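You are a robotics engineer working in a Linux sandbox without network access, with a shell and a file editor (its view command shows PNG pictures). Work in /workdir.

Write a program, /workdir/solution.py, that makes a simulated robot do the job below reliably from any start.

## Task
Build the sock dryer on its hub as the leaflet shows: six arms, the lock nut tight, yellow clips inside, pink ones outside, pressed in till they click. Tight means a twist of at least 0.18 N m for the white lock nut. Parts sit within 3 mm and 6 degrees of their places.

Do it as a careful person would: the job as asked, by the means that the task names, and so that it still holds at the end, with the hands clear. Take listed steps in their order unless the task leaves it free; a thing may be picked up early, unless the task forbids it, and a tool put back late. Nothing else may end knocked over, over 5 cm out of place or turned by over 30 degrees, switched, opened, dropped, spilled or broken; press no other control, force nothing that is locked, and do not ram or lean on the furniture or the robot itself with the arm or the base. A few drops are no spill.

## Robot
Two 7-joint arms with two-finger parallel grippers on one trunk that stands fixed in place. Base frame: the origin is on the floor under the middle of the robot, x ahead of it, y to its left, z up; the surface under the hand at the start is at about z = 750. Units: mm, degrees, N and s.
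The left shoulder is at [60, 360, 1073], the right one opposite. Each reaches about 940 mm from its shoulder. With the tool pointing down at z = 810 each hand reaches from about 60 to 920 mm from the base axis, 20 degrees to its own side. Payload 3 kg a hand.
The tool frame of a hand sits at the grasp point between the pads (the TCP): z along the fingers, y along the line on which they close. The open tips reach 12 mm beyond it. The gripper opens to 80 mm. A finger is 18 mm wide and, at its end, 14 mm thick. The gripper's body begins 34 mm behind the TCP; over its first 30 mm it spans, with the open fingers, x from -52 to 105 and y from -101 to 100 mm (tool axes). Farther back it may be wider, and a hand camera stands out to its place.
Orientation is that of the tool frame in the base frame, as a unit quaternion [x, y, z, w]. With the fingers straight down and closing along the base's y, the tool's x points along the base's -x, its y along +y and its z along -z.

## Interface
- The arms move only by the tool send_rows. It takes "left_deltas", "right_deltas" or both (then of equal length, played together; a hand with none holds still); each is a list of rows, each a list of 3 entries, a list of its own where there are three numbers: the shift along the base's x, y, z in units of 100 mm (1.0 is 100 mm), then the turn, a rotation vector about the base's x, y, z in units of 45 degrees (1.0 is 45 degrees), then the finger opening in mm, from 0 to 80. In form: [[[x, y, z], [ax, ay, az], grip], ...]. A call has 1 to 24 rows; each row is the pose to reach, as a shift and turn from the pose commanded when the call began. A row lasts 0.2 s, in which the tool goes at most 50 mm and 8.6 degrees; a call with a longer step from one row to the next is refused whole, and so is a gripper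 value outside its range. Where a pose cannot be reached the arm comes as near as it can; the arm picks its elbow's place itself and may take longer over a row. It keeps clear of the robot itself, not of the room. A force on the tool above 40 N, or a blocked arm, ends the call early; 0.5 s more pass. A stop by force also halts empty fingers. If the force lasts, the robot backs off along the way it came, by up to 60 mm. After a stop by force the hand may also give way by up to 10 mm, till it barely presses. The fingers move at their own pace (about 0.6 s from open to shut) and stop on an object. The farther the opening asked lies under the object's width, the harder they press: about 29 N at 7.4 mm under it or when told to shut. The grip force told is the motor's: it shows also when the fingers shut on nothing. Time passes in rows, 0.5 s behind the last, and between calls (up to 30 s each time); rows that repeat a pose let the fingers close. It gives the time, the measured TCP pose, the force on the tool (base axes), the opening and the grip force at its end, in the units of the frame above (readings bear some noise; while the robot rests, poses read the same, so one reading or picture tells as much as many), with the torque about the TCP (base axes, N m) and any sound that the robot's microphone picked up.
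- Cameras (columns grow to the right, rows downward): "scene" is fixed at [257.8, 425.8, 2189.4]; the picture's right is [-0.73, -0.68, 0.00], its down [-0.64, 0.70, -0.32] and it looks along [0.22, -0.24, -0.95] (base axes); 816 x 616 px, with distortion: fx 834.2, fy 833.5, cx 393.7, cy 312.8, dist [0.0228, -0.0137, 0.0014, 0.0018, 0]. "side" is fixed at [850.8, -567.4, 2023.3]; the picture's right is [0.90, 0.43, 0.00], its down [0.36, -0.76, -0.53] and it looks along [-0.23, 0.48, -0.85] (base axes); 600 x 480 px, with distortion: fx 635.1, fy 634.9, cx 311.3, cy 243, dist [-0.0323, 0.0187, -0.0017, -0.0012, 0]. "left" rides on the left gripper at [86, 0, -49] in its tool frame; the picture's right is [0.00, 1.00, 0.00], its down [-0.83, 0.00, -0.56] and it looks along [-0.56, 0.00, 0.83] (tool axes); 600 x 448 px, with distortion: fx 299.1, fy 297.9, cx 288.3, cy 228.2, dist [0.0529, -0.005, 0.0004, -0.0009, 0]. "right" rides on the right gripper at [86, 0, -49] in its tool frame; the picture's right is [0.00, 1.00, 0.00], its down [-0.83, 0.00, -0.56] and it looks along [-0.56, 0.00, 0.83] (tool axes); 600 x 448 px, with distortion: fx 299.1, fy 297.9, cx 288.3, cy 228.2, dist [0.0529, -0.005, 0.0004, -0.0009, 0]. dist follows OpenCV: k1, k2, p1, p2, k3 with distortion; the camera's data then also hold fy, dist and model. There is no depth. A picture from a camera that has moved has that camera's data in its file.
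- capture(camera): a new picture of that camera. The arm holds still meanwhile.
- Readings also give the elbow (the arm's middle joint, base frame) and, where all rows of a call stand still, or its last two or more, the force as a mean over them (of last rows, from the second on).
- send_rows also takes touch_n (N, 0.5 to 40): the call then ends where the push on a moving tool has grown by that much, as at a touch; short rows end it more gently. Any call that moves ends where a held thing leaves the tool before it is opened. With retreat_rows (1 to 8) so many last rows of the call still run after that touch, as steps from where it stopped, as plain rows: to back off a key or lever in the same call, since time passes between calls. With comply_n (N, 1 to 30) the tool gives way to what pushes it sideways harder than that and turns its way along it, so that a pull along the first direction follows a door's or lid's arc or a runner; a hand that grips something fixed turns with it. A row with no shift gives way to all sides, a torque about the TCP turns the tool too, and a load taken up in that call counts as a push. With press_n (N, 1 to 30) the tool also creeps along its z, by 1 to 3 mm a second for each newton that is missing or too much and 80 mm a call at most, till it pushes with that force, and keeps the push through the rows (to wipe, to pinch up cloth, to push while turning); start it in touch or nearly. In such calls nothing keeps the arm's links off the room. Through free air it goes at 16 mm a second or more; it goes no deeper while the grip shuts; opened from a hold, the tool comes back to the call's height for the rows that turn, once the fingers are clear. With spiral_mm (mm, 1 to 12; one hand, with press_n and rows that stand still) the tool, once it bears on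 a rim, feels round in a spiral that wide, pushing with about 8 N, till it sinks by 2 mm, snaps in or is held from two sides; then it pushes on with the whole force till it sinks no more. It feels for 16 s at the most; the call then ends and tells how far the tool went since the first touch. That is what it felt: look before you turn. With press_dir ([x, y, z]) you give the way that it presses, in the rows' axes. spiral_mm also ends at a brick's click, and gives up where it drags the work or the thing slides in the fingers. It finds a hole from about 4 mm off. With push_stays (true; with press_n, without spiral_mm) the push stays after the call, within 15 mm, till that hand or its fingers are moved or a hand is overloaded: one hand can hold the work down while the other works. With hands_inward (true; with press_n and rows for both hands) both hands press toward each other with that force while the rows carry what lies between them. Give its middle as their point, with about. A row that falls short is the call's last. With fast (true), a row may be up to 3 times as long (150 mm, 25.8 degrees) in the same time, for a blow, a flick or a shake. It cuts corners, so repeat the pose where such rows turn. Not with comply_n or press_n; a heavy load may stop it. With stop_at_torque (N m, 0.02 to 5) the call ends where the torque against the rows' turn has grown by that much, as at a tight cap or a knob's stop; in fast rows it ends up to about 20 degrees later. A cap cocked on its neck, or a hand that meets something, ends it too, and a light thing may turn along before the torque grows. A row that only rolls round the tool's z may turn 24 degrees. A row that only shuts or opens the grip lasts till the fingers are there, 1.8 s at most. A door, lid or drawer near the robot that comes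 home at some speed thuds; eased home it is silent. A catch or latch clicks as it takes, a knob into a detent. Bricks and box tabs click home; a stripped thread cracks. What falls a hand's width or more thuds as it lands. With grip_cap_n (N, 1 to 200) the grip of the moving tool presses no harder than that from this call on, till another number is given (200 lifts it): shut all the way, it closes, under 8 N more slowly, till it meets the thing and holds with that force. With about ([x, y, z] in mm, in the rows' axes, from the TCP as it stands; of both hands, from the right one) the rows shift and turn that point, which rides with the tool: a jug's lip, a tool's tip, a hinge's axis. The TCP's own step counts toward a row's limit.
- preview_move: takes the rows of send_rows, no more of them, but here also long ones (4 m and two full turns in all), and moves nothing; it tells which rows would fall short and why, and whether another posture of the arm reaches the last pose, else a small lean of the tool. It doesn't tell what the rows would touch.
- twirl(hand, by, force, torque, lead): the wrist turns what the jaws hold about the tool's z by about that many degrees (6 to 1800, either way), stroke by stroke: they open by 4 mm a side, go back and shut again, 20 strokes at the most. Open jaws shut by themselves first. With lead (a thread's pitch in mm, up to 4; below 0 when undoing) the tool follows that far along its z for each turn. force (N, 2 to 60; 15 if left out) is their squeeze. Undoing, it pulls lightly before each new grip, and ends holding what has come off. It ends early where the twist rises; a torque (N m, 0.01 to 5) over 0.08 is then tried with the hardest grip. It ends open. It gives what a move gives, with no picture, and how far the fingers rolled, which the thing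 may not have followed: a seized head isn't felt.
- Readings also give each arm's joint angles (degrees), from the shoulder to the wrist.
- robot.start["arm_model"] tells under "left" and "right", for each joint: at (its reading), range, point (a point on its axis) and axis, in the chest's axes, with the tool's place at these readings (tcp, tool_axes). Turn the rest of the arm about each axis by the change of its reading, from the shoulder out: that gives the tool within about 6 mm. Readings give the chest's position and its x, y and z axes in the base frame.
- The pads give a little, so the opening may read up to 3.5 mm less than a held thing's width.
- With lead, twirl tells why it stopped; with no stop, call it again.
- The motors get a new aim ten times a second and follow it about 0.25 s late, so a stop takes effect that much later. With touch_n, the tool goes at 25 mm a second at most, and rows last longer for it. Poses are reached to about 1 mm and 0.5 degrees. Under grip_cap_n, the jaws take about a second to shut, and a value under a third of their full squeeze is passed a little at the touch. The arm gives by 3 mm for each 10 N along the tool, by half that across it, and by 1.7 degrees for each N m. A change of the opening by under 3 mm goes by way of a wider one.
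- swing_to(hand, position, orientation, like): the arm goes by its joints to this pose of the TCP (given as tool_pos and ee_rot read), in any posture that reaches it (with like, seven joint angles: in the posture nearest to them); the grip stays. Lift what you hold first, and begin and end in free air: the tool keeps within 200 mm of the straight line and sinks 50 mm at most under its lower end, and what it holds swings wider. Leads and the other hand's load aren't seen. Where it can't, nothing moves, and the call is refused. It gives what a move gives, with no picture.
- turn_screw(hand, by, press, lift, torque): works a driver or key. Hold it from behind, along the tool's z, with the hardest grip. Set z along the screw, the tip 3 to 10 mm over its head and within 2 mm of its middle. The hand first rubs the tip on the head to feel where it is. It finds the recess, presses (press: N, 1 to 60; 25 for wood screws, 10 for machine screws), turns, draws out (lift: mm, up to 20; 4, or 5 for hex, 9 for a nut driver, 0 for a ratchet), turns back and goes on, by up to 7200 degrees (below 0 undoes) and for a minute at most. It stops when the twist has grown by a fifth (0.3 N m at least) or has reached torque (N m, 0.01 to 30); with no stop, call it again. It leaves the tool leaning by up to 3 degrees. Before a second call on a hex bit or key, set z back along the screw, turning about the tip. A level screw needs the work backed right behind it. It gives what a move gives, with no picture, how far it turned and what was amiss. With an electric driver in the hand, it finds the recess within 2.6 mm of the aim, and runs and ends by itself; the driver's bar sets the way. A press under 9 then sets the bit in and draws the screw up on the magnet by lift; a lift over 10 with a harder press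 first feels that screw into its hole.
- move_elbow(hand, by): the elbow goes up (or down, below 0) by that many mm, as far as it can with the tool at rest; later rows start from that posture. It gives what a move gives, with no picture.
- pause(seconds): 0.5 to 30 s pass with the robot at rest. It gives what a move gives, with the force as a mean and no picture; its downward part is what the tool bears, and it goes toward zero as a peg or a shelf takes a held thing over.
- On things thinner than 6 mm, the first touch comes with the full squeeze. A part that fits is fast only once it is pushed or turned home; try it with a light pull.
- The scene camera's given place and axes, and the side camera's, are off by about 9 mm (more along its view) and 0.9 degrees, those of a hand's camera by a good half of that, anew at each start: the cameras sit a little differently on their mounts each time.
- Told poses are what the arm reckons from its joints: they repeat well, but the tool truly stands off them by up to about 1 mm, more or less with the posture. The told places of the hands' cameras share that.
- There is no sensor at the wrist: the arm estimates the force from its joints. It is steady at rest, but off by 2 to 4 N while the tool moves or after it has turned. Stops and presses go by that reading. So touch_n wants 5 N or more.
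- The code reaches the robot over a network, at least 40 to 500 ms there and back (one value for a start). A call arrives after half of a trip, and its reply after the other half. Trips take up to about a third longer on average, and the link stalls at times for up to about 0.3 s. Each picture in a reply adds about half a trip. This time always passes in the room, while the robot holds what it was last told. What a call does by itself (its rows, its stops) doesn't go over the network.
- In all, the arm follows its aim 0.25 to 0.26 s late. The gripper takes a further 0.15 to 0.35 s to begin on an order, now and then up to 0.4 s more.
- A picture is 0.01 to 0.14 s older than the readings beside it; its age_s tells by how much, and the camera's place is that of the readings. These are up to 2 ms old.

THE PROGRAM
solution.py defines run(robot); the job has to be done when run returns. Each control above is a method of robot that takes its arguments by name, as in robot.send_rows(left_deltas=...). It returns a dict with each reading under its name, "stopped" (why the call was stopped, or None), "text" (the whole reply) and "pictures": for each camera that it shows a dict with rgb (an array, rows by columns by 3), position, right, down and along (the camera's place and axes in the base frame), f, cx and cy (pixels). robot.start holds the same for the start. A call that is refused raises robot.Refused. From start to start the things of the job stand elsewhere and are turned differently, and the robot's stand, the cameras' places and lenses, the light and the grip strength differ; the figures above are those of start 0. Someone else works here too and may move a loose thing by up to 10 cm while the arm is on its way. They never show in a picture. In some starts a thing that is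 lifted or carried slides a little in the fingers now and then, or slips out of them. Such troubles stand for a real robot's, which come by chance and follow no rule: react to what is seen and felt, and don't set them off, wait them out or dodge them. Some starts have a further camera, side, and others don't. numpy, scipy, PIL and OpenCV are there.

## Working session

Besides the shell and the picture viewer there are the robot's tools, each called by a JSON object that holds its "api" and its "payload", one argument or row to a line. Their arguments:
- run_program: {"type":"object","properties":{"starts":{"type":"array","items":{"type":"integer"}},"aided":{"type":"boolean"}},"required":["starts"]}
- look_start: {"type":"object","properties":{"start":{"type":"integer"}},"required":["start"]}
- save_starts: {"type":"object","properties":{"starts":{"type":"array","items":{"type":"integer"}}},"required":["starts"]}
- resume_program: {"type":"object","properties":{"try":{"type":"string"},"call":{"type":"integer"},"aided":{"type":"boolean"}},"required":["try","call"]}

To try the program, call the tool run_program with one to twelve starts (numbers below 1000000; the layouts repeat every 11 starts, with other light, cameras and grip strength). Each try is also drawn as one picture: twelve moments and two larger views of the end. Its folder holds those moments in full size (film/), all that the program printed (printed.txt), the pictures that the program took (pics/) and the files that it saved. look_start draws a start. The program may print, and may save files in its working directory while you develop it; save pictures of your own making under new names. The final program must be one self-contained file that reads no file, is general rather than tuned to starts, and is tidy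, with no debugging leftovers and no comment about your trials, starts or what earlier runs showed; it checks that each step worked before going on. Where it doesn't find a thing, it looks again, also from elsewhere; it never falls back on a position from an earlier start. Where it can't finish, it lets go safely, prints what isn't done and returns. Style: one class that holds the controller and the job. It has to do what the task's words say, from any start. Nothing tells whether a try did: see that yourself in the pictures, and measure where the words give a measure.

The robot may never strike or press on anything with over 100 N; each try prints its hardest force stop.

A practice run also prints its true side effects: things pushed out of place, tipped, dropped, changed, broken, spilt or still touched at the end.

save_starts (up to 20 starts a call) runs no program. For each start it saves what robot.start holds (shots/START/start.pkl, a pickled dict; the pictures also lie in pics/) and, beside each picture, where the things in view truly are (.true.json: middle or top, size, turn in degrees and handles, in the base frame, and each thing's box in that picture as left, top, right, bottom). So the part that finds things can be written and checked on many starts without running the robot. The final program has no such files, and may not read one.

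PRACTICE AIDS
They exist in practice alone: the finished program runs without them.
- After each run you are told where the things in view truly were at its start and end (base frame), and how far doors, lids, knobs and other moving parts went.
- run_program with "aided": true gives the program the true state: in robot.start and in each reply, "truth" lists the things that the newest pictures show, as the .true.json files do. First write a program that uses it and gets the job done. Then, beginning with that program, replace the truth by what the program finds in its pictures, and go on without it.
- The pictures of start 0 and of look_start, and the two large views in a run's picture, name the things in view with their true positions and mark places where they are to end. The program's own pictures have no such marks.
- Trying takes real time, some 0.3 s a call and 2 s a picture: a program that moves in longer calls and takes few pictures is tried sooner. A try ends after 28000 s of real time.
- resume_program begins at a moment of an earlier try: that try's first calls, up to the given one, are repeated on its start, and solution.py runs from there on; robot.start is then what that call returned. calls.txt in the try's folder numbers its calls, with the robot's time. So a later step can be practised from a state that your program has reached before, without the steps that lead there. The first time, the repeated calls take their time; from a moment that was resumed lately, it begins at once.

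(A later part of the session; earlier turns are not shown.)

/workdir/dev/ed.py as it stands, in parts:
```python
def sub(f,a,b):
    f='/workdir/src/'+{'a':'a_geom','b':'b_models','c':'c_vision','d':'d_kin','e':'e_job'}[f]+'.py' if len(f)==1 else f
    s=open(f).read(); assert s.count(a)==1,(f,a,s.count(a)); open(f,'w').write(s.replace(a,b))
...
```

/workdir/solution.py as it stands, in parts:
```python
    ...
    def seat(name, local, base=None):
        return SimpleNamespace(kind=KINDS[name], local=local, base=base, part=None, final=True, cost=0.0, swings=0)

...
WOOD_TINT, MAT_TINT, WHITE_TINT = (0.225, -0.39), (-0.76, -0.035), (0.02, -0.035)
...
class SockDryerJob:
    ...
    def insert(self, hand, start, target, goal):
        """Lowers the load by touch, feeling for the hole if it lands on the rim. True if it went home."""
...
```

```bash
cd /workdir; grep "world\|STRAI\|yaw\|limit\|Plann\|EXAM\|PICK\|heard\|SHOVE\|grip\|insert" runs/037_start78/log.txt | head -50 | cut -c1-200
```

```text
[10 758s] EXAMINED pink clip [616.   2. 840.] [642.53 -13.98 843.95   0.19  -0.25 -27.12] score 0.69 0.71
[10 758s] PICK pink clip right [643. -14. 844.   0.  -0. -27.] site (0, 0, 38) [1. 0. 0.] lean 0 twist 0 cost 28
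[13 770s]   grip 12.5 32.5 [-0.7 -2.3 -0.1] [ 0.09  0.39 -0.2   0.09  0.18  0.11]
[14 771s]   insert [-0.09 -0.41  0.09] F [-3.3  2.3  6.5] 
[15 773s]   insert [-0.09 -0.21  0.19] F [-7.8 -0.6 20. ] 
[17 776s] PICK pink clip left [ 594. -207.  766.   -0.    0.  179.] site (0, 0, 38) [0. 1. 0.] lean 0 twist 0 cost 23
[22 791s]   grip 11.8 33.2 [-1.1  0.9 -1. ] [-0.48 -0.01 -1.   -0.23  0.    0.14]
    [28] send_rows:  | heard: snap
[28 802s]   insert [-0.56 -0.14  0.17] F [-1.1  0.2  3.1] snap
[33 808s]   yaw 0.38
[33 808s] STRAIGHTEN [597.  10.] [-0.71 -2.12  0.    0.   -0.   -2.01]
[35 819s]   grip 11.8 33.2 [-0.3 -1.5  2.5] [ 0.15 -1.24 -0.3  -0.11  0.03 -0.22]
[39 824s]   yaw -0.23
[39 824s]   world [-1.48  0.27 -1.3  -1.49 -0.98  1.52] own [-0.53  1.31 -0.67 -1.36 -0.92  1.99]
```

```bash
cd /workdir && python3 dev/build.py final && awk 'length>120 {print FILENAME": "FNR": "length": "$0}' solution.py; wc -l solution.py src/*.py; cat dev/build.py; cat dev/brief.sh
```

```text
2044 lines
solution.py: 428: 121:     counts = cKDTree(seen).query_ball_point(casts[:, None] + [WOOD_TINT, MAT_TINT, WHITE_TINT], 0.06, return_length=True)
solution.py: 448: 124:              "white": (np.abs(red) < 0.12) & (np.abs(blue) < 0.16) & (bright > 55) | full_green & full_blue & (red > -0.12),
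solution.py: 1871: 121:         """Lines up and presses in a clip that stands in its seat. If it has clicked, lifting it would lift the wheel."""
  2044 solution.py
   141 src/a_geom.py
   152 src/b_models.py
   384 src/c_vision.py
   208 src/d_kin.py
  1187 src/e_job.py
  4116 total
"""build.py [final | extra files...]: writes solution.py"""
import sys,glob
final='final' in sys.argv
text=''.join(open(f).read() for f in sorted(glob.glob('/workdir/src/*.py')))
if final:
    text=''.join(l for l in text.splitlines(True) if '#DEV' not in l)
else:
    text+=open('/workdir/dev/wrap.py').read()+''.join(open(f).read() for f in sys.argv[1:])
open('/workdir/solution.py','w').write(text); compile(text,'s','exec'); print(len(text.splitlines()),'lines')
#!/bin/bash
# brief.sh RUN : the notable lines of a run
for d in "$@"; do echo "== $d"; grep -E "Planning anew|While clear|STAGED|EXAMINED|HAND OVER|LAY DOWN|untangle|SHOVE|STRAIGHTEN|swing|Not done|is built|abort|Traceback|Error|REST|since the first|40 N|crack|elbow|wall|blocked|left the" $d/log.txt | cut -c1-${W:-150} | uniq; done
```

```bash
cd /workdir && sed -n 405,465p solution.py; sed -n 1860,1900p solution.py
```

```text
        if len(weight) < 12:
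            return pose, 0.0

        def residuals(vector):
            moved = frame @ from_vector(vector) @ rest
            return np.concatenate([misfit(each, moved) for each in found])

        change = improve(residuals, weight, change, spread, reach / 3)
    agreement = np.exp(-0.5 * (residuals(change) / 0.8) ** 2) * (weight > 0)
    return frame @ from_vector(change) @ rest, float(agreement.mean())


def tints(shot):
    """Logarithms of red and of blue over green, which shade and exposure hardly change."""
    red, green, blue = np.log(shot.rgb + 3).transpose(2, 0, 1)
    return red - green, blue - green


def colour_cast(shot):
    """The camera's colour cast: roughly the one that brings out wood, mat and white, finely by the first two."""
    lit = (shot.rgb[..., 1] > 30) & (shot.rgb.max(2) < CLIPPED)
    seen, steps = np.stack(tints(shot), -1)[lit][::40], np.arange(-0.39, 0.4, 0.03)
    casts = np.array(list(product(steps, steps)))
    counts = cKDTree(seen).query_ball_point(casts[:, None] + [WOOD_TINT, MAT_TINT, WHITE_TINT], 0.06, return_length=True)
    rough = casts[np.argmax(np.log(counts + 20).sum(1) - 8 * (casts ** 2).sum(1))]
    red, blue = (seen - rough).T
    wood = (red > 0.1) & (red < 0.4) & (blue < -0.22) & (blue > -0.65)
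    mat = (red < -0.55) & (np.abs(blue + 0.05) < 0.17)
    return rough + [np.median(red[wood]) - WOOD_TINT[0] if wood.sum() > 75 else 0.0,
                    np.median(blue[mat]) - MAT_TINT[1] if mat.sum() > 375 else np.nan]


def add_masks(shot, cast, on_wood=False):
    """Sorts the pixels by colour. Where wood is known to be the background, any cool tint is teal.

    Where a channel is clipped its tint tells little, and the other channels decide."""
    red, blue = (tint - offset for tint, offset in zip(tints(shot), cast))
    bright, (full_red, full_green, full_blue) = shot.rgb.max(2), (shot.rgb > CLIPPED).transpose(2, 0, 1)
    teal = (red < -0.5) & (blue > 0.025) & (bright > 20) | (red < -0.3) & ((blue > 0.04) & (bright > 140) | full_blue)
    yellow = (blue < -0.42 - 1.2 * red) & (blue < -0.6) | (blue < -0.25 - 2.2 * red) & (blue < -0.42) & (bright > 170)
    masks = {"wood": ((red > 0.1) | full_red) & (red < 0.45) & (blue < -0.2) & (blue > -0.7),
             "mat": (red < -0.25) & (blue < 0.025) & (blue > -0.2),
             "teal": teal & (blue < 0.22) | on_wood & (red < -0.22),
             "white": (np.abs(red) < 0.12) & (np.abs(blue) < 0.16) & (bright > 55) | full_green & full_blue & (red > -0.12),
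             "yellow": np.where(full_red, blue < -0.5, red > 0) & (red < 0.36) & yellow & (bright > 25),
             "pink": (red > 0.36) & (blue > -0.08) & (bright > 30) | full_red & ~full_green & (blue > 0.1)}
    shot.masks = {name: mask.astype(np.float32) for name, mask in masks.items()}


def coverage(shot, shape, pose, colour):
    """Of a shape's silhouette: the share in view, the share of that in colour, and the colour round it."""
    pixels = project(shot, apply(pose, shape.points))
    in_view = float(np.mean(sample(shot.hidden, pixels, 1) == 0))
    if in_view == 0:
        return 0.0, 0.0, 1.0
    inside = silhouette(shot, shape, pose)
    around = cv2.dilate(inside, np.ones((9, 9), np.uint8)) - cv2.dilate(inside, np.ones((3, 3), np.uint8))
    shares = [cv2.mean(shot.masks[colour], area & ~shot.hidden)[0] for area in (inside, around)]
    return in_view, *shares


        An arm that has sprung back is swung a little past its place."""
        for seat in self.crooked():
            if self.swing_arm(seat, between(seat.part.pose, self.hub @ seat.local, 1 + 0.25 * min(seat.swings, 4))):
                return True
        seats, strays = self.strays(self.jig)
        common = (strays.max() + strays.min()) / 2
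        back = self.hub @ turn("z", -np.degrees(common / (ARM_RADIUS + HOLE_AT["pink"]))) @ inverse(self.hub)
        turned = finished and np.abs(strays).max() > STRAY and abs(common) > 1
        return turned and any(self.swing_arm(seats[k], back @ seats[k].part.pose) for k in np.argsort(-np.abs(strays)))

    def press_home(self, clip, seat):
        """Lines up and presses in a clip that stands in its seat. If it has clicked, lifting it would lift the wheel."""
        plans = self.carries(self.picks(clip, USUAL), [seat], TIGHT.spare)
        if not plans:
            raise RuntimeError(f"the {clip.kind.name} cannot be reached to press it in")
        pick, hand = plans[0].pick, plans[0].pick.hand
        pick.out, self.heard = [], ""
        self.pick_up(pick)
        hand.idle, off = self.force(hand), (clip.pose - seat.pose)[:3, 3]
        target = shift(*off) @ seat.pose @ turn("z", plans[0].yaw) @ inverse(clip.hold)
        if self.insert(hand, target, target, seat) or off[2] < 1:
            clip.seat, seat.part, clip.pose = seat, clip, seat.pose
            self.let_go(hand)

    def bring(self, kind, parts):
        """Takes one of these parts to a seat or a rest, or else just picks it up. False if none can be gripped."""
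        for choice in (USUAL, TIGHT):
            if plan := self.plan(kind, parts, choice):
                self.pick_up(plan.pick)
                self.deliver(plan)
                return True
            picks = sorted((pick for part in parts for pick in self.picks(part, choice, seating=False)),
                           key=lambda pick: pick.cost)
            if picks:
                passable = (pick for pick in picks[:80] if any(takeovers(kind, pick.grasp.hold, pick.grasp.site.width)))
                self.pick_up(next(passable, picks[0]))
                return True
        return False

    def shove(self, parts, blind=False):
        """Pushes one of these parts, which cannot be gripped where they lie. False if there is no way to."""
```

```bash
cd /workdir && cat dev/ed.py && python3 - <<'E'
import sys; sys.path.insert(0,'dev')
from ed import *
sub('c','''    counts = cKDTree(seen).query_ball_point(casts[:, None] + [WOOD_TINT, MAT_TINT, WHITE_TINT], 0.06, return_length=True)
''','''    expected = casts[:, None] + [WOOD_TINT, MAT_TINT, WHITE_TINT]
    counts = cKDTree(seen).query_ball_point(expected, 0.06, return_length=True)
''')
sub('c','''    masks = {"wood": ((red > 0.1)''','''    grey = (np.abs(red) < 0.12) & (np.abs(blue) < 0.16)
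    masks = {"wood": ((red > 0.1)''')
sub('c','''"white": (np.abs(red) < 0.12) & (np.abs(blue) < 0.16) & (bright > 55) |''','''"white": grey & (bright > 55) |''')
sub('e','''"""Lines up and presses in a clip that stands in its seat. If it has clicked, lifting it would lift the wheel."""''','''"""Lines up and presses in a clip that stands in its seat: lifted, a clicked one would take the wheel along."""''')
E
python3 dev/build.py final && awk 'length>120 {print FILENAME": "FNR": "length": "$0}' solution.py; python3 dev/build.py
```

```text
def sub(f,a,b):
    f='/workdir/src/'+{'a':'a_geom','b':'b_models','c':'c_vision','d':'d_kin','e':'e_job'}[f]+'.py' if len(f)==1 else f
    s=open(f).read(); assert s.count(a)==1,(f,a,s.count(a)); open(f,'w').write(s.replace(a,b))
def put(f,name,text):
    """Replaces the function or method of this name."""
    import ast
    f='/workdir/src/'+{'a':'a_geom','b':'b_models','c':'c_vision','d':'d_kin','e':'e_job'}[f]+'.py'
    s=open(f).read(); L=s.splitlines(True)
    n=[x for x in ast.walk(ast.parse(s)) if isinstance(x,ast.FunctionDef) and x.name==name]; assert len(n)==1,(name,len(n)); n=n[0]
    a=min([n.lineno]+[d.lineno for d in n.decorator_list])-1; b=n.end_lineno
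    if not text.strip():
        while b<len(L) and not L[b].strip(): b+=1
        open(f,'w').write(''.join(L[:a]+L[b:]).rstrip('\n')+'\n')
    else: open(f,'w').write(''.join(L[:a])+text.strip('\n')+'\n'+''.join(L[b:]))
2046 lines
2139 lines
```

{"api": "run_program", "payload": {
  "starts": [1002,1126,1101,1057,1073,1066,1108,78]
}}

```text
start 1002: the program ran to its end; ended at 753 s after 297 calls; force stops 0; side effects: none; picture: runs/038_start1002/film.png
truly, at the start (base frame, mm): teal dryer arm middle [369.0, 258.0, 758.0], turned -160.0 degrees; teal dryer arm middle [422.0, 348.0, 758.0], turned 20.0 degrees; teal dryer arm middle [411.0, 448.0, 758.0], turned 150.0 degrees; teal dryer arm middle [515.0, 320.0, 758.0], turned 92.0 degrees; teal dryer arm middle [655.0, 272.0, 758.0], turned 9.0 degrees; teal dryer arm middle [643.0, 393.0, 758.0], turned 43.0 degrees; yellow swivel clip middle [373.0, -143.0, 788.0], turned 2.0 degrees; yellow swivel clip middle [387.0, -186.0, 788.0], turned 13.0 degrees; yellow swivel clip middle [400.0, -229.0, 788.0], turned 24.0 degrees; yellow swivel clip middle [417.0, -129.0, 788.0], turned 5.0 degrees; yellow swivel clip middle [431.0, -172.0, 788.0], turned 16.0 degrees; yellow swivel clip middle [444.0, -215.0, 788.0], turned 27.0 degrees; pink swivel clip middle [549.0, -216.0, 788.0], turned -3.0 degrees; pink swivel clip middle [558.0, -260.0, 788.0], turned 8.0 degrees; pink swivel clip middle [567.0, -304.0, 788.0], turned 19.0 degrees; pink swivel clip middle [594.0, -207.0, 788.0], turned 0.0 degrees
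truly, at the end (base frame, mm): teal dryer arm middle [448.0, 8.0, 836.0], turned -150.0 degrees; teal dryer arm middle [593.0, 8.0, 836.0], turned -29.0 degrees; teal dryer arm middle [447.0, 92.0, 836.0], turned 150.0 degrees; teal dryer arm middle [593.0, 92.0, 836.0], turned 31.0 degrees; teal dryer arm middle [520.0, -34.0, 836.0], turned -90.0 degrees; teal dryer arm middle [520.0, 134.0, 836.0], turned 90.0 degrees; yellow swivel clip middle [447.0, 93.0, 867.0], turned -30.0 degrees; yellow swivel clip middle [447.0, 7.0, 867.0], turned 30.0 degrees; yellow swivel clip middle [520.0, 135.0, 867.0], turned 90.0 degrees; yellow swivel clip middle [594.0, 8.0, 867.0], turned -29.0 degrees; yellow swivel clip middle [594.0, 93.0, 867.0], turned 31.0 degrees; yellow swivel clip middle [520.0, -35.0, 867.0], turned 90.0 degrees; pink swivel clip middle [402.0, -19.0, 867.0], turned 30.0 degrees; pink swivel clip middle [402.0, 119.0, 867.0], turned 150.0 degrees; pink swivel clip middle [521.0, -87.0, 867.0], turned 91.0 degrees; pink swivel clip middle [638.0, 119.0, 867.0], turned 31.0 degrees
The sock dryer is built.
wall 1236 cpu 66

start 1126: the program ran to its end; ended at 821 s after 332 calls; force stops 0; side effects: none; picture: runs/038_start1126/film.png
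truly, at the start (base frame, mm): teal dryer arm middle [521.0, 190.0, 758.0], turned 88.0 degrees; teal dryer arm middle [698.0, 386.0, 758.0], turned -163.0 degrees; teal dryer arm middle [540.0, 327.0, 758.0], turned -43.0 degrees; teal dryer arm middle [717.0, 236.0, 758.0], turned 37.0 degrees; teal dryer arm middle [540.0, 437.0, 758.0], turned 13.0 degrees; teal dryer arm middle [833.0, 381.0, 758.0], turned 106.0 degrees; yellow swivel clip middle [542.0, -185.0, 788.0], turned 0.0 degrees; yellow swivel clip middle [554.0, -228.0, 788.0], turned 11.0 degrees; yellow swivel clip middle [565.0, -272.0, 788.0], turned 22.0 degrees; yellow swivel clip middle [587.0, -173.0, 788.0], turned 3.0 degrees; yellow swivel clip middle [598.0, -216.0, 788.0], turned 14.0 degrees; yellow swivel clip middle [610.0, -260.0, 788.0], turned 25.0 degrees; pink swivel clip middle [670.0, -155.0, 788.0], turned -11.0 degrees; pink swivel clip middle [673.0, -200.0, 788.0], turned 0.0 degrees; pink swivel clip middle [676.0, -244.0, 788.0], turned 11.0 degrees; pink swivel clip middle [716.0, -151.0, 788.0], turned -8.0 degrees
truly, at the end (base frame, mm): teal dryer arm middle [597.0, 8.0, 836.0], turned -150.0 degrees; teal dryer arm middle [597.0, 92.0, 836.0], turned 150.0 degrees; teal dryer arm middle [670.0, -34.0, 836.0], turned -90.0 degrees; teal dryer arm middle [669.0, 135.0, 836.0], turned 91.0 degrees; teal dryer arm middle [743.0, 9.0, 836.0], turned -30.0 degrees; teal dryer arm middle [742.0, 93.0, 836.0], turned 31.0 degrees; yellow swivel clip middle [743.0, 8.0, 867.0], turned -29.0 degrees; yellow swivel clip middle [597.0, 8.0, 867.0], turned 30.0 degrees; yellow swivel clip middle [670.0, -34.0, 867.0], turned 90.0 degrees; yellow swivel clip middle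 [743.0, 94.0, 867.0], turned 31.0 degrees; yellow swivel clip middle [596.0, 93.0, 867.0], turned -30.0 degrees; yellow swivel clip middle [669.0, 136.0, 867.0], turned 91.0 degrees; pink swivel clip middle [668.0, 188.0, 867.0], turned -89.0 degrees; pink swivel clip middle [788.0, 120.0, 867.0], turned 31.0 degrees; pink swivel clip middle [670.0, -86.0, 867.0], turned 90.0 degrees; pink swivel clip middle [789.0, -18.0, 867.0], turned -30.0 degrees
The sock dryer is built.
wall 1303 cpu 85

start 1101: the program ran to its end; ended at 791 s after 297 calls; force stops 0; side effects: none; picture: runs/038_start1101/film.png
truly, at the start (base frame, mm): teal dryer arm middle [369.0, 258.0, 758.0], turned -160.0 degrees; teal dryer arm middle [422.0, 348.0, 758.0], turned 20.0 degrees; teal dryer arm middle [411.0, 448.0, 758.0], turned 150.0 degrees; teal dryer arm middle [515.0, 320.0, 758.0], turned 92.0 degrees; teal dryer arm middle [655.0, 272.0, 758.0], turned 9.0 degrees; teal dryer arm middle [643.0, 393.0, 758.0], turned 43.0 degrees; yellow swivel clip middle [373.0, -143.0, 788.0], turned 2.0 degrees; yellow swivel clip middle [387.0, -186.0, 788.0], turned 13.0 degrees; yellow swivel clip middle [400.0, -229.0, 788.0], turned 24.0 degrees; yellow swivel clip middle [417.0, -129.0, 788.0], turned 5.0 degrees; yellow swivel clip middle [431.0, -172.0, 788.0], turned 16.0 degrees; yellow swivel clip middle [444.0, -215.0, 788.0], turned 27.0 degrees; pink swivel clip middle [549.0, -216.0, 788.0], turned -3.0 degrees; pink swivel clip middle [558.0, -260.0, 788.0], turned 8.0 degrees; pink swivel clip middle [567.0, -304.0, 788.0], turned 19.0 degrees; pink swivel clip middle [594.0, -207.0, 788.0], turned 0.0 degrees
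truly, at the end (base frame, mm): teal dryer arm middle [448.0, 8.0, 836.0], turned -150.0 degrees; teal dryer arm middle [521.0, -34.0, 836.0], turned -90.0 degrees; teal dryer arm middle [447.0, 92.0, 836.0], turned 150.0 degrees; teal dryer arm middle [521.0, 135.0, 836.0], turned 89.0 degrees; teal dryer arm middle [593.0, 8.0, 836.0], turned -30.0 degrees; teal dryer arm middle [593.0, 93.0, 836.0], turned 31.0 degrees; yellow swivel clip middle [447.0, 93.0, 867.0], turned -30.0 degrees; yellow swivel clip middle [447.0, 8.0, 867.0], turned 30.0 degrees; yellow swivel clip middle [521.0, 135.0, 867.0], turned 89.0 degrees; yellow swivel clip middle [594.0, 8.0, 867.0], turned -30.0 degrees; yellow swivel clip middle [594.0, 93.0, 867.0], turned 30.0 degrees; yellow swivel clip middle [521.0, -34.0, 867.0], turned 90.0 degrees; pink swivel clip middle [402.0, -18.0, 867.0], turned 30.0 degrees; pink swivel clip middle [401.0, 119.0, 867.0], turned 151.0 degrees; pink swivel clip middle [639.0, -18.0, 867.0], turned 150.0 degrees; pink swivel clip middle [638.0, 120.0, 867.0], turned 30.0 degrees
The sock dryer is built.
wall 1271 cpu 65

start 1057: the program ran to its end; ended at 844 s after 296 calls; force stops 0; side effects: none; picture: runs/038_start1057/film.png
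truly, at the start (base frame, mm): teal dryer arm middle [369.0, 258.0, 758.0], turned -160.0 degrees; teal dryer arm middle [422.0, 348.0, 758.0], turned 20.0 degrees; teal dryer arm middle [411.0, 448.0, 758.0], turned 150.0 degrees; teal dryer arm middle [515.0, 320.0, 758.0], turned 92.0 degrees; teal dryer arm middle [655.0, 272.0, 758.0], turned 9.0 degrees; teal dryer arm middle [643.0, 393.0, 758.0], turned 43.0 degrees; yellow swivel clip middle [373.0, -143.0, 788.0], turned 2.0 degrees; yellow swivel clip middle [387.0, -186.0, 788.0], turned 13.0 degrees; yellow swivel clip middle [400.0, -229.0, 788.0], turned 24.0 degrees; yellow swivel clip middle [417.0, -129.0, 788.0], turned 5.0 degrees; yellow swivel clip middle [431.0, -172.0, 788.0], turned 16.0 degrees; yellow swivel clip middle [444.0, -215.0, 788.0], turned 27.0 degrees; pink swivel clip middle [549.0, -216.0, 788.0], turned -3.0 degrees; pink swivel clip middle [558.0, -260.0, 788.0], turned 8.0 degrees; pink swivel clip middle [567.0, -304.0, 788.0], turned 19.0 degrees; pink swivel clip middle [594.0, -207.0, 788.0], turned 0.0 degrees
truly, at the end (base frame, mm): teal dryer arm middle [447.0, 7.0, 836.0], turned -150.0 degrees; teal dryer arm middle [593.0, 8.0, 836.0], turned -29.0 degrees; teal dryer arm middle [447.0, 91.0, 836.0], turned 151.0 degrees; teal dryer arm middle [520.0, 134.0, 836.0], turned 91.0 degrees; teal dryer arm middle [520.0, -34.0, 836.0], turned -89.0 degrees; teal dryer arm middle [593.0, 92.0, 836.0], turned 31.0 degrees; yellow swivel clip middle [594.0, 8.0, 867.0], turned -30.0 degrees; yellow swivel clip middle [593.0, 92.0, 867.0], turned 30.0 degrees; yellow swivel clip middle [520.0, 135.0, 867.0], turned 90.0 degrees; yellow swivel clip middle [446.0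, 92.0, 867.0], turned -29.0 degrees; yellow swivel clip middle [447.0, 7.0, 867.0], turned 31.0 degrees; yellow swivel clip middle [520.0, -35.0, 867.0], turned 90.0 degrees; pink swivel clip middle [402.0, -19.0, 867.0], turned 30.0 degrees; pink swivel clip middle [401.0, 117.0, 867.0], turned 150.0 degrees; pink swivel clip middle [639.0, -17.0, 867.0], turned 151.0 degrees; pink swivel clip middle [638.0, 119.0, 867.0], turned 31.0 degrees
The sock dryer is built.
wall 1313 cpu 66

start 1073: the program ran to its end; ended at 816 s after 317 calls; force stops 1, the hardest at 40 N; side effects: none; picture: runs/038_start1073/film.png
truly, at the start (base frame, mm): teal dryer arm middle [583.0, 310.0, 758.0], turned -20.0 degrees; teal dryer arm middle [425.0, 388.0, 758.0], turned 175.0 degrees; teal dryer arm middle [722.0, 124.0, 758.0], turned 36.0 degrees; teal dryer arm middle [483.0, 153.0, 758.0], turned -67.0 degrees; teal dryer arm middle [728.0, 239.0, 758.0], turned 25.0 degrees; teal dryer arm middle [392.0, 152.0, 758.0], turned 111.0 degrees; yellow swivel clip middle [416.0, -311.0, 788.0], turned -26.0 degrees; yellow swivel clip middle [408.0, -355.0, 788.0], turned -15.0 degrees; yellow swivel clip middle [399.0, -399.0, 788.0], turned -4.0 degrees; yellow swivel clip middle [461.0, -320.0, 788.0], turned -23.0 degrees; yellow swivel clip middle [453.0, -364.0, 788.0], turned -12.0 degrees; yellow swivel clip middle [444.0, -408.0, 788.0], turned -1.0 degrees; pink swivel clip middle [638.0, -314.0, 788.0], turned 0.0 degrees; pink swivel clip middle [650.0, -357.0, 788.0], turned 11.0 degrees; pink swivel clip middle [662.0, -401.0, 788.0], turned 22.0 degrees; pink swivel clip middle [683.0, -302.0, 788.0], turned 3.0 degrees
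truly, at the end (base frame, mm): teal dryer arm middle [498.0, -92.0, 836.0], turned -150.0 degrees; teal dryer arm middle [497.0, -7.0, 836.0], turned 150.0 degrees; teal dryer arm middle [642.0, -6.0, 836.0], turned 31.0 degrees; teal dryer arm middle [570.0, -133.0, 836.0], turned -90.0 degrees; teal dryer arm middle [644.0, -91.0, 836.0], turned -29.0 degrees; teal dryer arm middle [570.0, 35.0, 836.0], turned 90.0 degrees; yellow swivel clip middle [497.0, -7.0, 867.0], turned -30.0 degrees; yellow swivel clip middle [497.0, -93.0, 867.0], turned 31.0 degrees; yellow swivel clip middle [570.0, 36.0, 867.0], turned 90.0 degrees; yellow swivel clip middle [645.0, -91.0, 867.0], turned -29.0 degrees; yellow swivel clip middle [643.0, -6.0, 867.0], turned 31.0 degrees; yellow swivel clip middle [570.0, -134.0, 867.0], turned 90.0 degrees; pink swivel clip middle [451.0, 19.0, 867.0], turned -30.0 degrees; pink swivel clip middle [687.0, 21.0, 867.0], turned 31.0 degrees; pink swivel clip middle [690.0, -116.0, 867.0], turned 150.0 degrees; pink swivel clip middle [452.0, -119.0, 867.0], turned 31.0 degrees
The sock dryer is built.
wall 1377 cpu 79

start 1066: the program ran to its end; ended at 830 s after 313 calls; force stops 0; side effects: none; picture: runs/038_start1066/film.png
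truly, at the start (base frame, mm): teal dryer arm middle [618.0, 187.0, 758.0], turned -177.0 degrees; teal dryer arm middle [907.0, 218.0, 758.0], turned 12.0 degrees; teal dryer arm middle [558.0, 292.0, 758.0], turned -54.0 degrees; teal dryer arm middle [776.0, 160.0, 758.0], turned -176.0 degrees; teal dryer arm middle [703.0, 245.0, 758.0], turned -3.0 degrees; teal dryer arm middle [774.0, 337.0, 758.0], turned 60.0 degrees; yellow swivel clip middle [536.0, -197.0, 788.0], turned -20.0 degrees; yellow swivel clip middle [532.0, -242.0, 788.0], turned -9.0 degrees; yellow swivel clip middle [528.0, -287.0, 788.0], turned 2.0 degrees; yellow swivel clip middle [582.0, -202.0, 788.0], turned -17.0 degrees; yellow swivel clip middle [578.0, -246.0, 788.0], turned -6.0 degrees; yellow swivel clip middle [574.0, -291.0, 788.0], turned 5.0 degrees; pink swivel clip middle [793.0, -293.0, 788.0], turned -28.0 degrees; pink swivel clip middle [782.0, -337.0, 788.0], turned -17.0 degrees; pink swivel clip middle [772.0, -380.0, 788.0], turned -6.0 degrees; pink swivel clip middle [838.0, -304.0, 788.0], turned -25.0 degrees
truly, at the end (base frame, mm): teal dryer arm middle [743.0, -93.0, 836.0], turned -30.0 degrees; teal dryer arm middle [670.0, 35.0, 836.0], turned 90.0 degrees; teal dryer arm middle [670.0, -134.0, 836.0], turned -90.0 degrees; teal dryer arm middle [597.0, -7.0, 836.0], turned 150.0 degrees; teal dryer arm middle [598.0, -92.0, 836.0], turned -150.0 degrees; teal dryer arm middle [744.0, -8.0, 836.0], turned 30.0 degrees; yellow swivel clip middle [670.0, -135.0, 867.0], turned -90.0 degrees; yellow swivel clip middle [597.0, -7.0, 867.0], turned -30.0 degrees; yellow swivel clip middle [670.0, 35.0, 867.0], turned 90.0 degrees; yellow swivel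 clip middle [597.0, -92.0, 867.0], turned 30.0 degrees; yellow swivel clip middle [743.0, -93.0, 867.0], turned -30.0 degrees; yellow swivel clip middle [744.0, -8.0, 867.0], turned 30.0 degrees; pink swivel clip middle [789.0, -119.0, 867.0], turned -31.0 degrees; pink swivel clip middle [670.0, 87.0, 867.0], turned 91.0 degrees; pink swivel clip middle [552.0, -119.0, 867.0], turned 31.0 degrees; pink swivel clip middle [789.0, 18.0, 867.0], turned 30.0 degrees
The sock dryer is built.
wall 1325 cpu 80

start 1108: the program ran to its end; ended at 1003 s after 383 calls; force stops 0; side effects: none; picture: runs/038_start1108/film.png
truly, at the start (base frame, mm): teal dryer arm middle [517.0, 188.0, 758.0], turned -95.0 degrees; teal dryer arm middle [594.0, 60.0, 758.0], turned -99.0 degrees; teal dryer arm middle [537.0, -84.0, 758.0], turned -99.0 degrees; teal dryer arm middle [697.0, 117.0, 758.0], turned -52.0 degrees; teal dryer arm middle [688.0, 286.0, 758.0], turned 22.0 degrees; teal dryer arm middle [812.0, 208.0, 758.0], turned 96.0 degrees; yellow swivel clip middle [557.0, -357.0, 788.0], turned 20.0 degrees; yellow swivel clip middle [582.0, -394.0, 788.0], turned 31.0 degrees; yellow swivel clip middle [608.0, -431.0, 788.0], turned 42.0 degrees; yellow swivel clip middle [595.0, -331.0, 788.0], turned 23.0 degrees; yellow swivel clip middle [620.0, -368.0, 788.0], turned 34.0 degrees; yellow swivel clip middle [646.0, -405.0, 788.0], turned 45.0 degrees; pink swivel clip middle [762.0, -308.0, 788.0], turned 0.0 degrees; pink swivel clip middle [774.0, -352.0, 788.0], turned 11.0 degrees; pink swivel clip middle [785.0, -395.0, 788.0], turned 22.0 degrees; pink swivel clip middle [807.0, -297.0, 788.0], turned 3.0 degrees
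truly, at the end (base frame, mm): teal dryer arm middle [793.0, -141.0, 836.0], turned -30.0 degrees; teal dryer arm middle [720.0, -184.0, 836.0], turned -90.0 degrees; teal dryer arm middle [794.0, -58.0, 836.0], turned 29.0 degrees; teal dryer arm middle [647.0, -141.0, 836.0], turned -150.0 degrees; teal dryer arm middle [647.0, -57.0, 836.0], turned 150.0 degrees; teal dryer arm middle [722.0, -15.0, 836.0], turned 89.0 degrees; yellow swivel clip middle [794.0, -142.0, 867.0], turned -30.0 degrees; yellow swivel clip middle [647.0, -57.0, 867.0], turned -30.0 degrees; yellow swivel clip middle [720.0, -185.0, 867.0], turned 91.0 degrees; yellow swivel clip middle [646.0, -142.0, 867.0], turned 30.0 degrees; yellow swivel clip middle [722.0, -14.0, 867.0], turned 89.0 degrees; yellow swivel clip middle [795.0, -57.0, 867.0], turned 29.0 degrees; pink swivel clip middle [602.0, -31.0, 867.0], turned -30.0 degrees; pink swivel clip middle [839.0, -168.0, 867.0], turned 151.0 degrees; pink swivel clip middle [840.0, -32.0, 867.0], turned 29.0 degrees; pink swivel clip middle [722.0, 38.0, 867.0], turned 89.0 degrees
The sock dryer is built.
wall 1561 cpu 108

start 78: the program ran to its end; ended at 882 s after 338 calls; force stops 0; side effects: none; picture: runs/038_start78/film.png
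truly, at the start (base frame, mm): teal dryer arm middle [369.0, 258.0, 758.0], turned -160.0 degrees; teal dryer arm middle [422.0, 348.0, 758.0], turned 20.0 degrees; teal dryer arm middle [411.0, 448.0, 758.0], turned 150.0 degrees; teal dryer arm middle [515.0, 320.0, 758.0], turned 92.0 degrees; teal dryer arm middle [655.0, 272.0, 758.0], turned 9.0 degrees; teal dryer arm middle [643.0, 393.0, 758.0], turned 43.0 degrees; yellow swivel clip middle [373.0, -143.0, 788.0], turned 2.0 degrees; yellow swivel clip middle [387.0, -186.0, 788.0], turned 13.0 degrees; yellow swivel clip middle [400.0, -229.0, 788.0], turned 24.0 degrees; yellow swivel clip middle [417.0, -129.0, 788.0], turned 5.0 degrees; yellow swivel clip middle [431.0, -172.0, 788.0], turned 16.0 degrees; yellow swivel clip middle [444.0, -215.0, 788.0], turned 27.0 degrees; pink swivel clip middle [549.0, -216.0, 788.0], turned -3.0 degrees; pink swivel clip middle [558.0, -260.0, 788.0], turned 8.0 degrees; pink swivel clip middle [567.0, -304.0, 788.0], turned 19.0 degrees; pink swivel clip middle [594.0, -207.0, 788.0], turned 0.0 degrees
truly, at the end (base frame, mm): teal dryer arm middle [447.0, 8.0, 836.0], turned -150.0 degrees; teal dryer arm middle [593.0, 8.0, 836.0], turned -30.0 degrees; teal dryer arm middle [448.0, 93.0, 836.0], turned 149.0 degrees; teal dryer arm middle [521.0, 135.0, 836.0], turned 90.0 degrees; teal dryer arm middle [520.0, -34.0, 836.0], turned -90.0 degrees; teal dryer arm middle [594.0, 92.0, 836.0], turned 30.0 degrees; yellow swivel clip middle [447.0, 94.0, 867.0], turned -31.0 degrees; yellow swivel clip middle [594.0, 92.0, 867.0], turned 30.0 degrees; yellow swivel clip middle [520.0, -35.0, 867.0], turned 91.0 degrees; yellow swivel clip middle [593.0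, 8.0, 867.0], turned -30.0 degrees; yellow swivel clip middle [447.0, 8.0, 867.0], turned 30.0 degrees; yellow swivel clip middle [521.0, 135.0, 867.0], turned 90.0 degrees; pink swivel clip middle [402.0, -18.0, 867.0], turned 30.0 degrees; pink swivel clip middle [403.0, 121.0, 867.0], turned 149.0 degrees; pink swivel clip middle [521.0, -87.0, 867.0], turned 90.0 degrees; pink swivel clip middle [639.0, 118.0, 867.0], turned 30.0 degrees
The sock dryer is built.
wall 1348 cpu 79
```

```bash
cd /workdir && bash dev/brief.sh runs/038_start*; for d in runs/038_start*; do echo $d $(grep -c "click" $d/log.txt) ; done
```

```text
== runs/038_start1002
Planning anew: the arm is not where it was seen.
[53 123s] EXAMINED arm [459. 235. 758.] [460.72 236.42 749.85  -1.08  -0.85  81.79] score 0.81 0.81
[117 249s] elbow left [[-26.0, -59.0, -0.0, 142.0, 0.0, 97.0, -25.0], [18.0, -66.0, -21.0, 140.0, -20.0, 103.0, 4.0]] [  30.09 -205.83   35.45]
The sock dryer is built.
wall 1236 cpu 66
== runs/038_start1057
[106 242s] elbow left [[-26.0, -59.0, -0.0, 142.0, -0.0, 97.0, -25.0], [22.0, -67.0, -22.0, 140.0, -21.0, 104.0, 8.0]] [  26.13 -225.05   42.36]
Planning anew: the lock nut is not where it was seen.
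[114 263s] elbow right [[-25.0, -59.0, -0.0, 142.0, -0.0, 97.0, -25.0], [16.0, -65.0, -20.0, 140.0, -19.0, 103.0, 3.0]] [ 32.19 194.87  32.41]
[117 270s] EXAMINED lock nut [ 682. -188.  758.] [ 682.59 -188.01  749.99   -0.13    0.19   41.47] score 0.75 0.75
The sock dryer is built.
wall 1313 cpu 66
== runs/038_start1066
[21 53s] elbow right [[27.0, 27.0, -0.0, 100.0, 0.0, 54.0, -3.0], [72.0, 41.0, -55.0, 98.0, 37.0, 62.0, -25.0]] [  52.38 -111.88   37.39]
[44 105s] elbow right [[-25.0, -59.0, 0.0, 142.0, -0.0, 97.0, -25.0], [20.0, -66.0, -21.0, 140.0, -20.0, 104.0, 6.0]] [ 28.8  214.22  38.89]
    [105] send_rows:  | the left tool went since the first touch: [-0.1, -4.0, -0.1]
[116 276s]   to REST [612.  54.] cost 176
[164 553s] elbow right [[20.0, 28.0, 0.0, 103.0, 0.0, 50.0, 18.0], [64.0, 40.0, -52.0, 101.0, 37.0, 57.0, -4.0]] [  42.1  -115.53   34.13]
[298 793s] STRAIGHTEN [746. -91.] [-0.02 -1.24  0.   -0.   -0.   -0.83]
[305 810s] STRAIGHTEN [745.  -6.] [-0.24 -1.34  0.   -0.   -0.   -1.1 ]
[312 828s] elbow right [[-25.0, -59.0, 0.0, 142.0, -0.0, 97.0, -25.0], [19.0, -66.0, -21.0, 140.0, -20.0, 104.0, 5.0]] [ 30.92 208.93  38.34]
The sock dryer is built.
wall 1325 cpu 80
== runs/038_start1073
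[69 156s] elbow left [[11.0, 41.0, -0.0, 101.0, -0.0, 39.0, 36.0], [49.0, 52.0, -43.0, 98.0, 46.0, 49.0, 10.0]] [ 32.32 125.94  39.7 ]
    [79] send_rows: stopped in row 2 (left hand): the force on the tool passed its limit at 40 N (the readings are from after the stop) | 
[112 250s]   to REST [451. -50.] cost 115
[143 471s] STRAIGHTEN [ 573. -135.] [-0.16 -1.68  0.   -0.   -0.   -1.92]
[149 486s] STRAIGHTEN [642.  -5.] [ 0.25 -1.31  0.   -0.   -0.   -1.51]
[303 780s] STRAIGHTEN [568.  36.] [-0.53 -1.42  0.   -0.   -0.   -1.82]
[309 795s] STRAIGHTEN [496.  -9.] [ 0.62 -1.6   0.    0.   -0.   -1.29]
The sock dryer is built.
wall 1377 cpu 79
== runs/038_start1101
[106 228s] elbow left [[-25.0, -59.0, -0.0, 142.0, 0.0, 97.0, -25.0], [23.0, -68.0, -23.0, 140.0, -22.0, 105.0, 8.0]] [  24.38 -230.47   44.1 ]
[135 465s] elbow right [[35.0, 27.0, 0.0, 104.0, 0.0, 49.0, -26.0], [79.0, 39.0, -51.0, 102.0, 36.0, 56.0, -48.0]] [ 67.52 -99.75  33.05]
[205 592s] STRAIGHTEN [517. 137.] [-0.11 -1.46  0.    0.   -0.   -1.08]
[290 770s] STRAIGHTEN [519. 138.] [-0.48 -1.73  0.   -0.   -0.   -1.74]
The sock dryer is built.
wall 1271 cpu 65
== runs/038_start1108
[27 66s] untangle right [ 110.3   20.6 -106.4  138.6   26.2   50.6   15.3]
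Planning anew: the arm is not where it was seen.
[69 161s] elbow left [[4.0, 28.0, -0.0, 111.0, -0.0, 40.0, 94.0], [48.0, 40.0, -48.0, 109.0, 39.0, 49.0, 69.0]] [ 10.58 126.13  33.31]
[71 162s] EXAMINED arm [681. 342. 758.] [681.96 342.14 750.24  -0.44  -0.23   9.23] score 0.83 0.83
[117 290s]   to REST [660.   3.] cost 267
Planning anew: the arm sits in the fingers otherwise than planned.
[120 301s]   to REST [660.   3.] cost 92
[147 366s]   to REST [ 780. -204.] cost 145
[177 587s] STRAIGHTEN [646. -60.] [ 0.2  -2.21  0.    0.   -0.   -2.01]
[183 601s] STRAIGHTEN [ 648. -145.] [-0.09 -2.21  0.   -0.   -0.   -2.05]
[189 618s] STRAIGHTEN [ 722. -186.] [-0.36 -1.72  0.   -0.   -0.   -1.82]
[195 631s] STRAIGHTEN [720. -16.] [-0.14 -1.33  0.   -0.   -0.   -1.14]
[201 644s] STRAIGHTEN [794. -58.] [-0.15 -1.19 -0.   -0.    0.   -1.34]
[281 796s] STRAIGHTEN [647. -58.] [ 0.26 -1.99  0.    0.   -0.   -1.76]
Planning anew: the pink clip sits in the fingers otherwise than planned.
[369 967s] STRAIGHTEN [795. -59.] [-0.01  0.75  0.   -0.   -0.    0.5 ]
[375 981s] STRAIGHTEN [648. -56.] [-0.01  0.82  0.   -0.   -0.    0.55]
[382 1001s] elbow right [[-25.0, -59.0, -0.0, 142.0, -0.0, 97.0, -25.0], [24.0, -68.0, -23.0, 140.0, -22.0, 105.0, 9.0]] [ 23.23 236.65  47.  ]
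The sock dryer is built.
wall 1561 cpu 108
== runs/038_start1126
[21 52s] elbow left [[27.0, 26.0, -0.0, 100.0, -0.0, 54.0, -3.0], [76.0, 44.0, -61.0, 98.0, 43.0, 64.0, -28.0]] [ 59.33 128.01  49.71]
Planning anew: the arm is not where it was seen.
[103 213s] EXAMINED arm [755. 262. 762.] [717.93 237.14 749.94   0.14  -0.18  36.87] score 0.79 0.79
[136 289s]   to REST [610. 154.] cost 128
[256 678s] elbow right [[-26.0, -59.0, -0.0, 142.0, 0.0, 97.0, -26.0], [35.0, -72.0, -26.0, 139.0, -26.0, 110.0, 17.0]] [  4.02 286.74  69.5 ]
[324 798s] STRAIGHTEN [668. 136.] [-0.02 -1.16  0.   -0.   -0.   -0.78]
The sock dryer is built.
wall 1303 cpu 85
== runs/038_start78
[106 226s] elbow left [[-25.0, -59.0, -0.0, 142.0, -0.0, 97.0, -25.0], [23.0, -67.0, -23.0, 140.0, -21.0, 105.0, 8.0]] [  23.87 -228.13   41.8 ]
[130 447s] STRAIGHTEN [446.  90.] [ 0.11 -1.73  0.    0.   -0.   -1.82]
[136 463s] STRAIGHTEN [448.   7.] [ 0.24 -1.82  0.    0.   -0.   -1.84]
[142 479s] STRAIGHTEN [447.  93.] [ 0.08 -2.25  0.    0.   -0.   -2.11]
[148 494s] STRAIGHTEN [520. -34.] [-0.01 -1.63  0.   -0.   -0.   -1.76]
[154 509s] STRAIGHTEN [520. 137.] [-0.54 -1.62 -0.   -0.    0.   -1.83]
[160 522s] STRAIGHTEN [447.   9.] [ 0.07 -1.94  0.    0.   -0.   -1.72]
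[166 537s] STRAIGHTEN [595.  93.] [-0.35 -1.25 -0.   -0.    0.   -1.51]
[172 550s] STRAIGHTEN [594.   8.] [ 0.15 -1.34  0.   -0.    0.   -1.66]
[330 861s] STRAIGHTEN [446.   9.] [-0.01  0.99  0.    0.   -0.    0.67]
The sock dryer is built.
wall 1348 cpu 79
runs/038_start1002 0
runs/038_start1057 0
runs/038_start1066 0
runs/038_start1073 0
runs/038_start1101 0
runs/038_start1108 0
runs/038_start1126 0
runs/038_start78 0
```

```bash
cd /workdir && grep -n "\[79\] send_rows" runs/038_start1073/log.txt; n=$(grep -n "\[79\] send_rows" runs/038_start1073/log.txt | head -1 | cut -d: -f1); sed -n "$((n-14)),$((n+14))p" runs/038_start1073/log.txt | cut -c1-220; sed -n 76,86p runs/038_start1073/calls.txt | cut -c1-260
```

```text
63:    [79] send_rows: stopped in row 2 (left hand): the force on the tool passed its limit at 40 N (the readings are from after the stop) | 
[64 144s]   load [ 0.01  0.03 -0.01  0.03  0.04 -0.01] score 0.82 merit 0.82 0.82
[64 144s]   hub [ 0.04  0.06 -1.13] score 0.0 view 0.04
[65 148s]   insert [ 0.48 -0.74 -0.56] F [-1.7  1.9  6.6] 
[68 151s]   seen arm [-0.2  -1.63 -0.   -1.39] score 0.87 view 1.0 col 0.97
[68 151s] PICK arm left [730. 240. 750.  -0.  -0.  25.] site (-24, 0, 11.7) [0. 1. 0.] lean 0 twist 0 cost 0
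[69 156s] elbow left [[11.0, 41.0, -0.0, 101.0, -0.0, 39.0, 36.0], [49.0, 52.0, -43.0, 98.0, 46.0, 49.0, 10.0]] [ 32.32 125.94  39.7 ]
[71 158s]   hover [ 0.45 -0.18 -0.    0.   -0.   -0.04] d 150.32 known True
[72 162s]   grip 13.3 31.0 [-1.   0.5  0.3] [ 0.14 -0.11  0.41 -0.    0.    0.01]
[73 163s]   to seat [644. -94.] cost 1
[75 167s]   load [-1.26  0.25 -0.25  0.1  -0.72 -0.05] score 0.62 merit 0.52 0.61
[75 167s]   hub [ 0.49 -0.22 -0.52] score 0.73 view 0.74
[77 169s]   load [ 0.02  0.01 -0.02  0.    0.05  0.02] score 0.73 merit 0.73 0.77
[77 169s]   hub [ 0.16 -0.09 -0.19] score 0.6 view 0.69
[78 172s]   insert [ 0.84 -0.44 -0.15] F [ 1.1 -1.5  2.7] 
    [79] send_rows: stopped in row 2 (left hand): the force on the tool passed its limit at 40 N (the readings are from after the stop) | 
[81 176s]   seen arm [ 0.04 -1.15  0.   -1.32] score 0.82 view 1.0 col 0.95
[81 176s] PICK arm left [584. 310. 750.   0.  -0. -20.] site (-24, 0, 11.7) [0. 1. 0.] lean 0 twist 0 cost 0
[83 180s]   hover [ 0.12  0.23 -0.    0.   -0.    0.15] d 150.4 known True
[84 184s]   grip 13.3 30.9 [ 0.3 -0.9 -0.7] [-0.56  0.65  0.91  0.19 -0.26 -0.08]
[85 185s]   to seat [497. -91.] cost 3
[87 191s]   load [-0.83  0.22 -0.63 -0.04 -0.15  0.11] score 0.82 merit 0.61 0.82
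[87 191s]   hub [ 0.02 -0.53 -0.24] score 0.69 view 0.68
[89 193s]   load [-0.06 -0.    0.07 -0.03 -0.06  0.  ] score 0.79 merit 0.79 0.83
[89 193s]   hub [-0.09 -0.63 -0.28] score 0.63 view 0.63
[90 196s]   insert [ 0.13 -0.28 -0.65] F [1.2 0.8 3.1] 
[93 200s]   seen arm [-0.33 -1.02  0.   -1.21] score 0.83 view 1.0 col 0.95
[93 200s] PICK arm left [483. 152. 750.   0.   0. -66.] site (-24, 0, 11.7) [0. 1. 0.] lean 12 twist 0 cost 27
[95 204s]   hover [ 0.08  0.92  0.02 -0.05 -0.    0.22] d 148.31 known True
[96 208s]   grip 13.3 31.2 [-0.7  0.2  0. ] [-0.89  0.57 -0.37  0.06  0.04  0.09]
76 168.8 s send_rows
77 169.0 s capture
78 172.5 s send_rows
79 174.0 s send_rows
80 175.5 s send_rows
81 175.7 s capture
82 179.9 s send_rows
83 180.1 s capture
84 183.6 s send_rows
85 185.3 s send_rows
86 190.9 s send_rows
```

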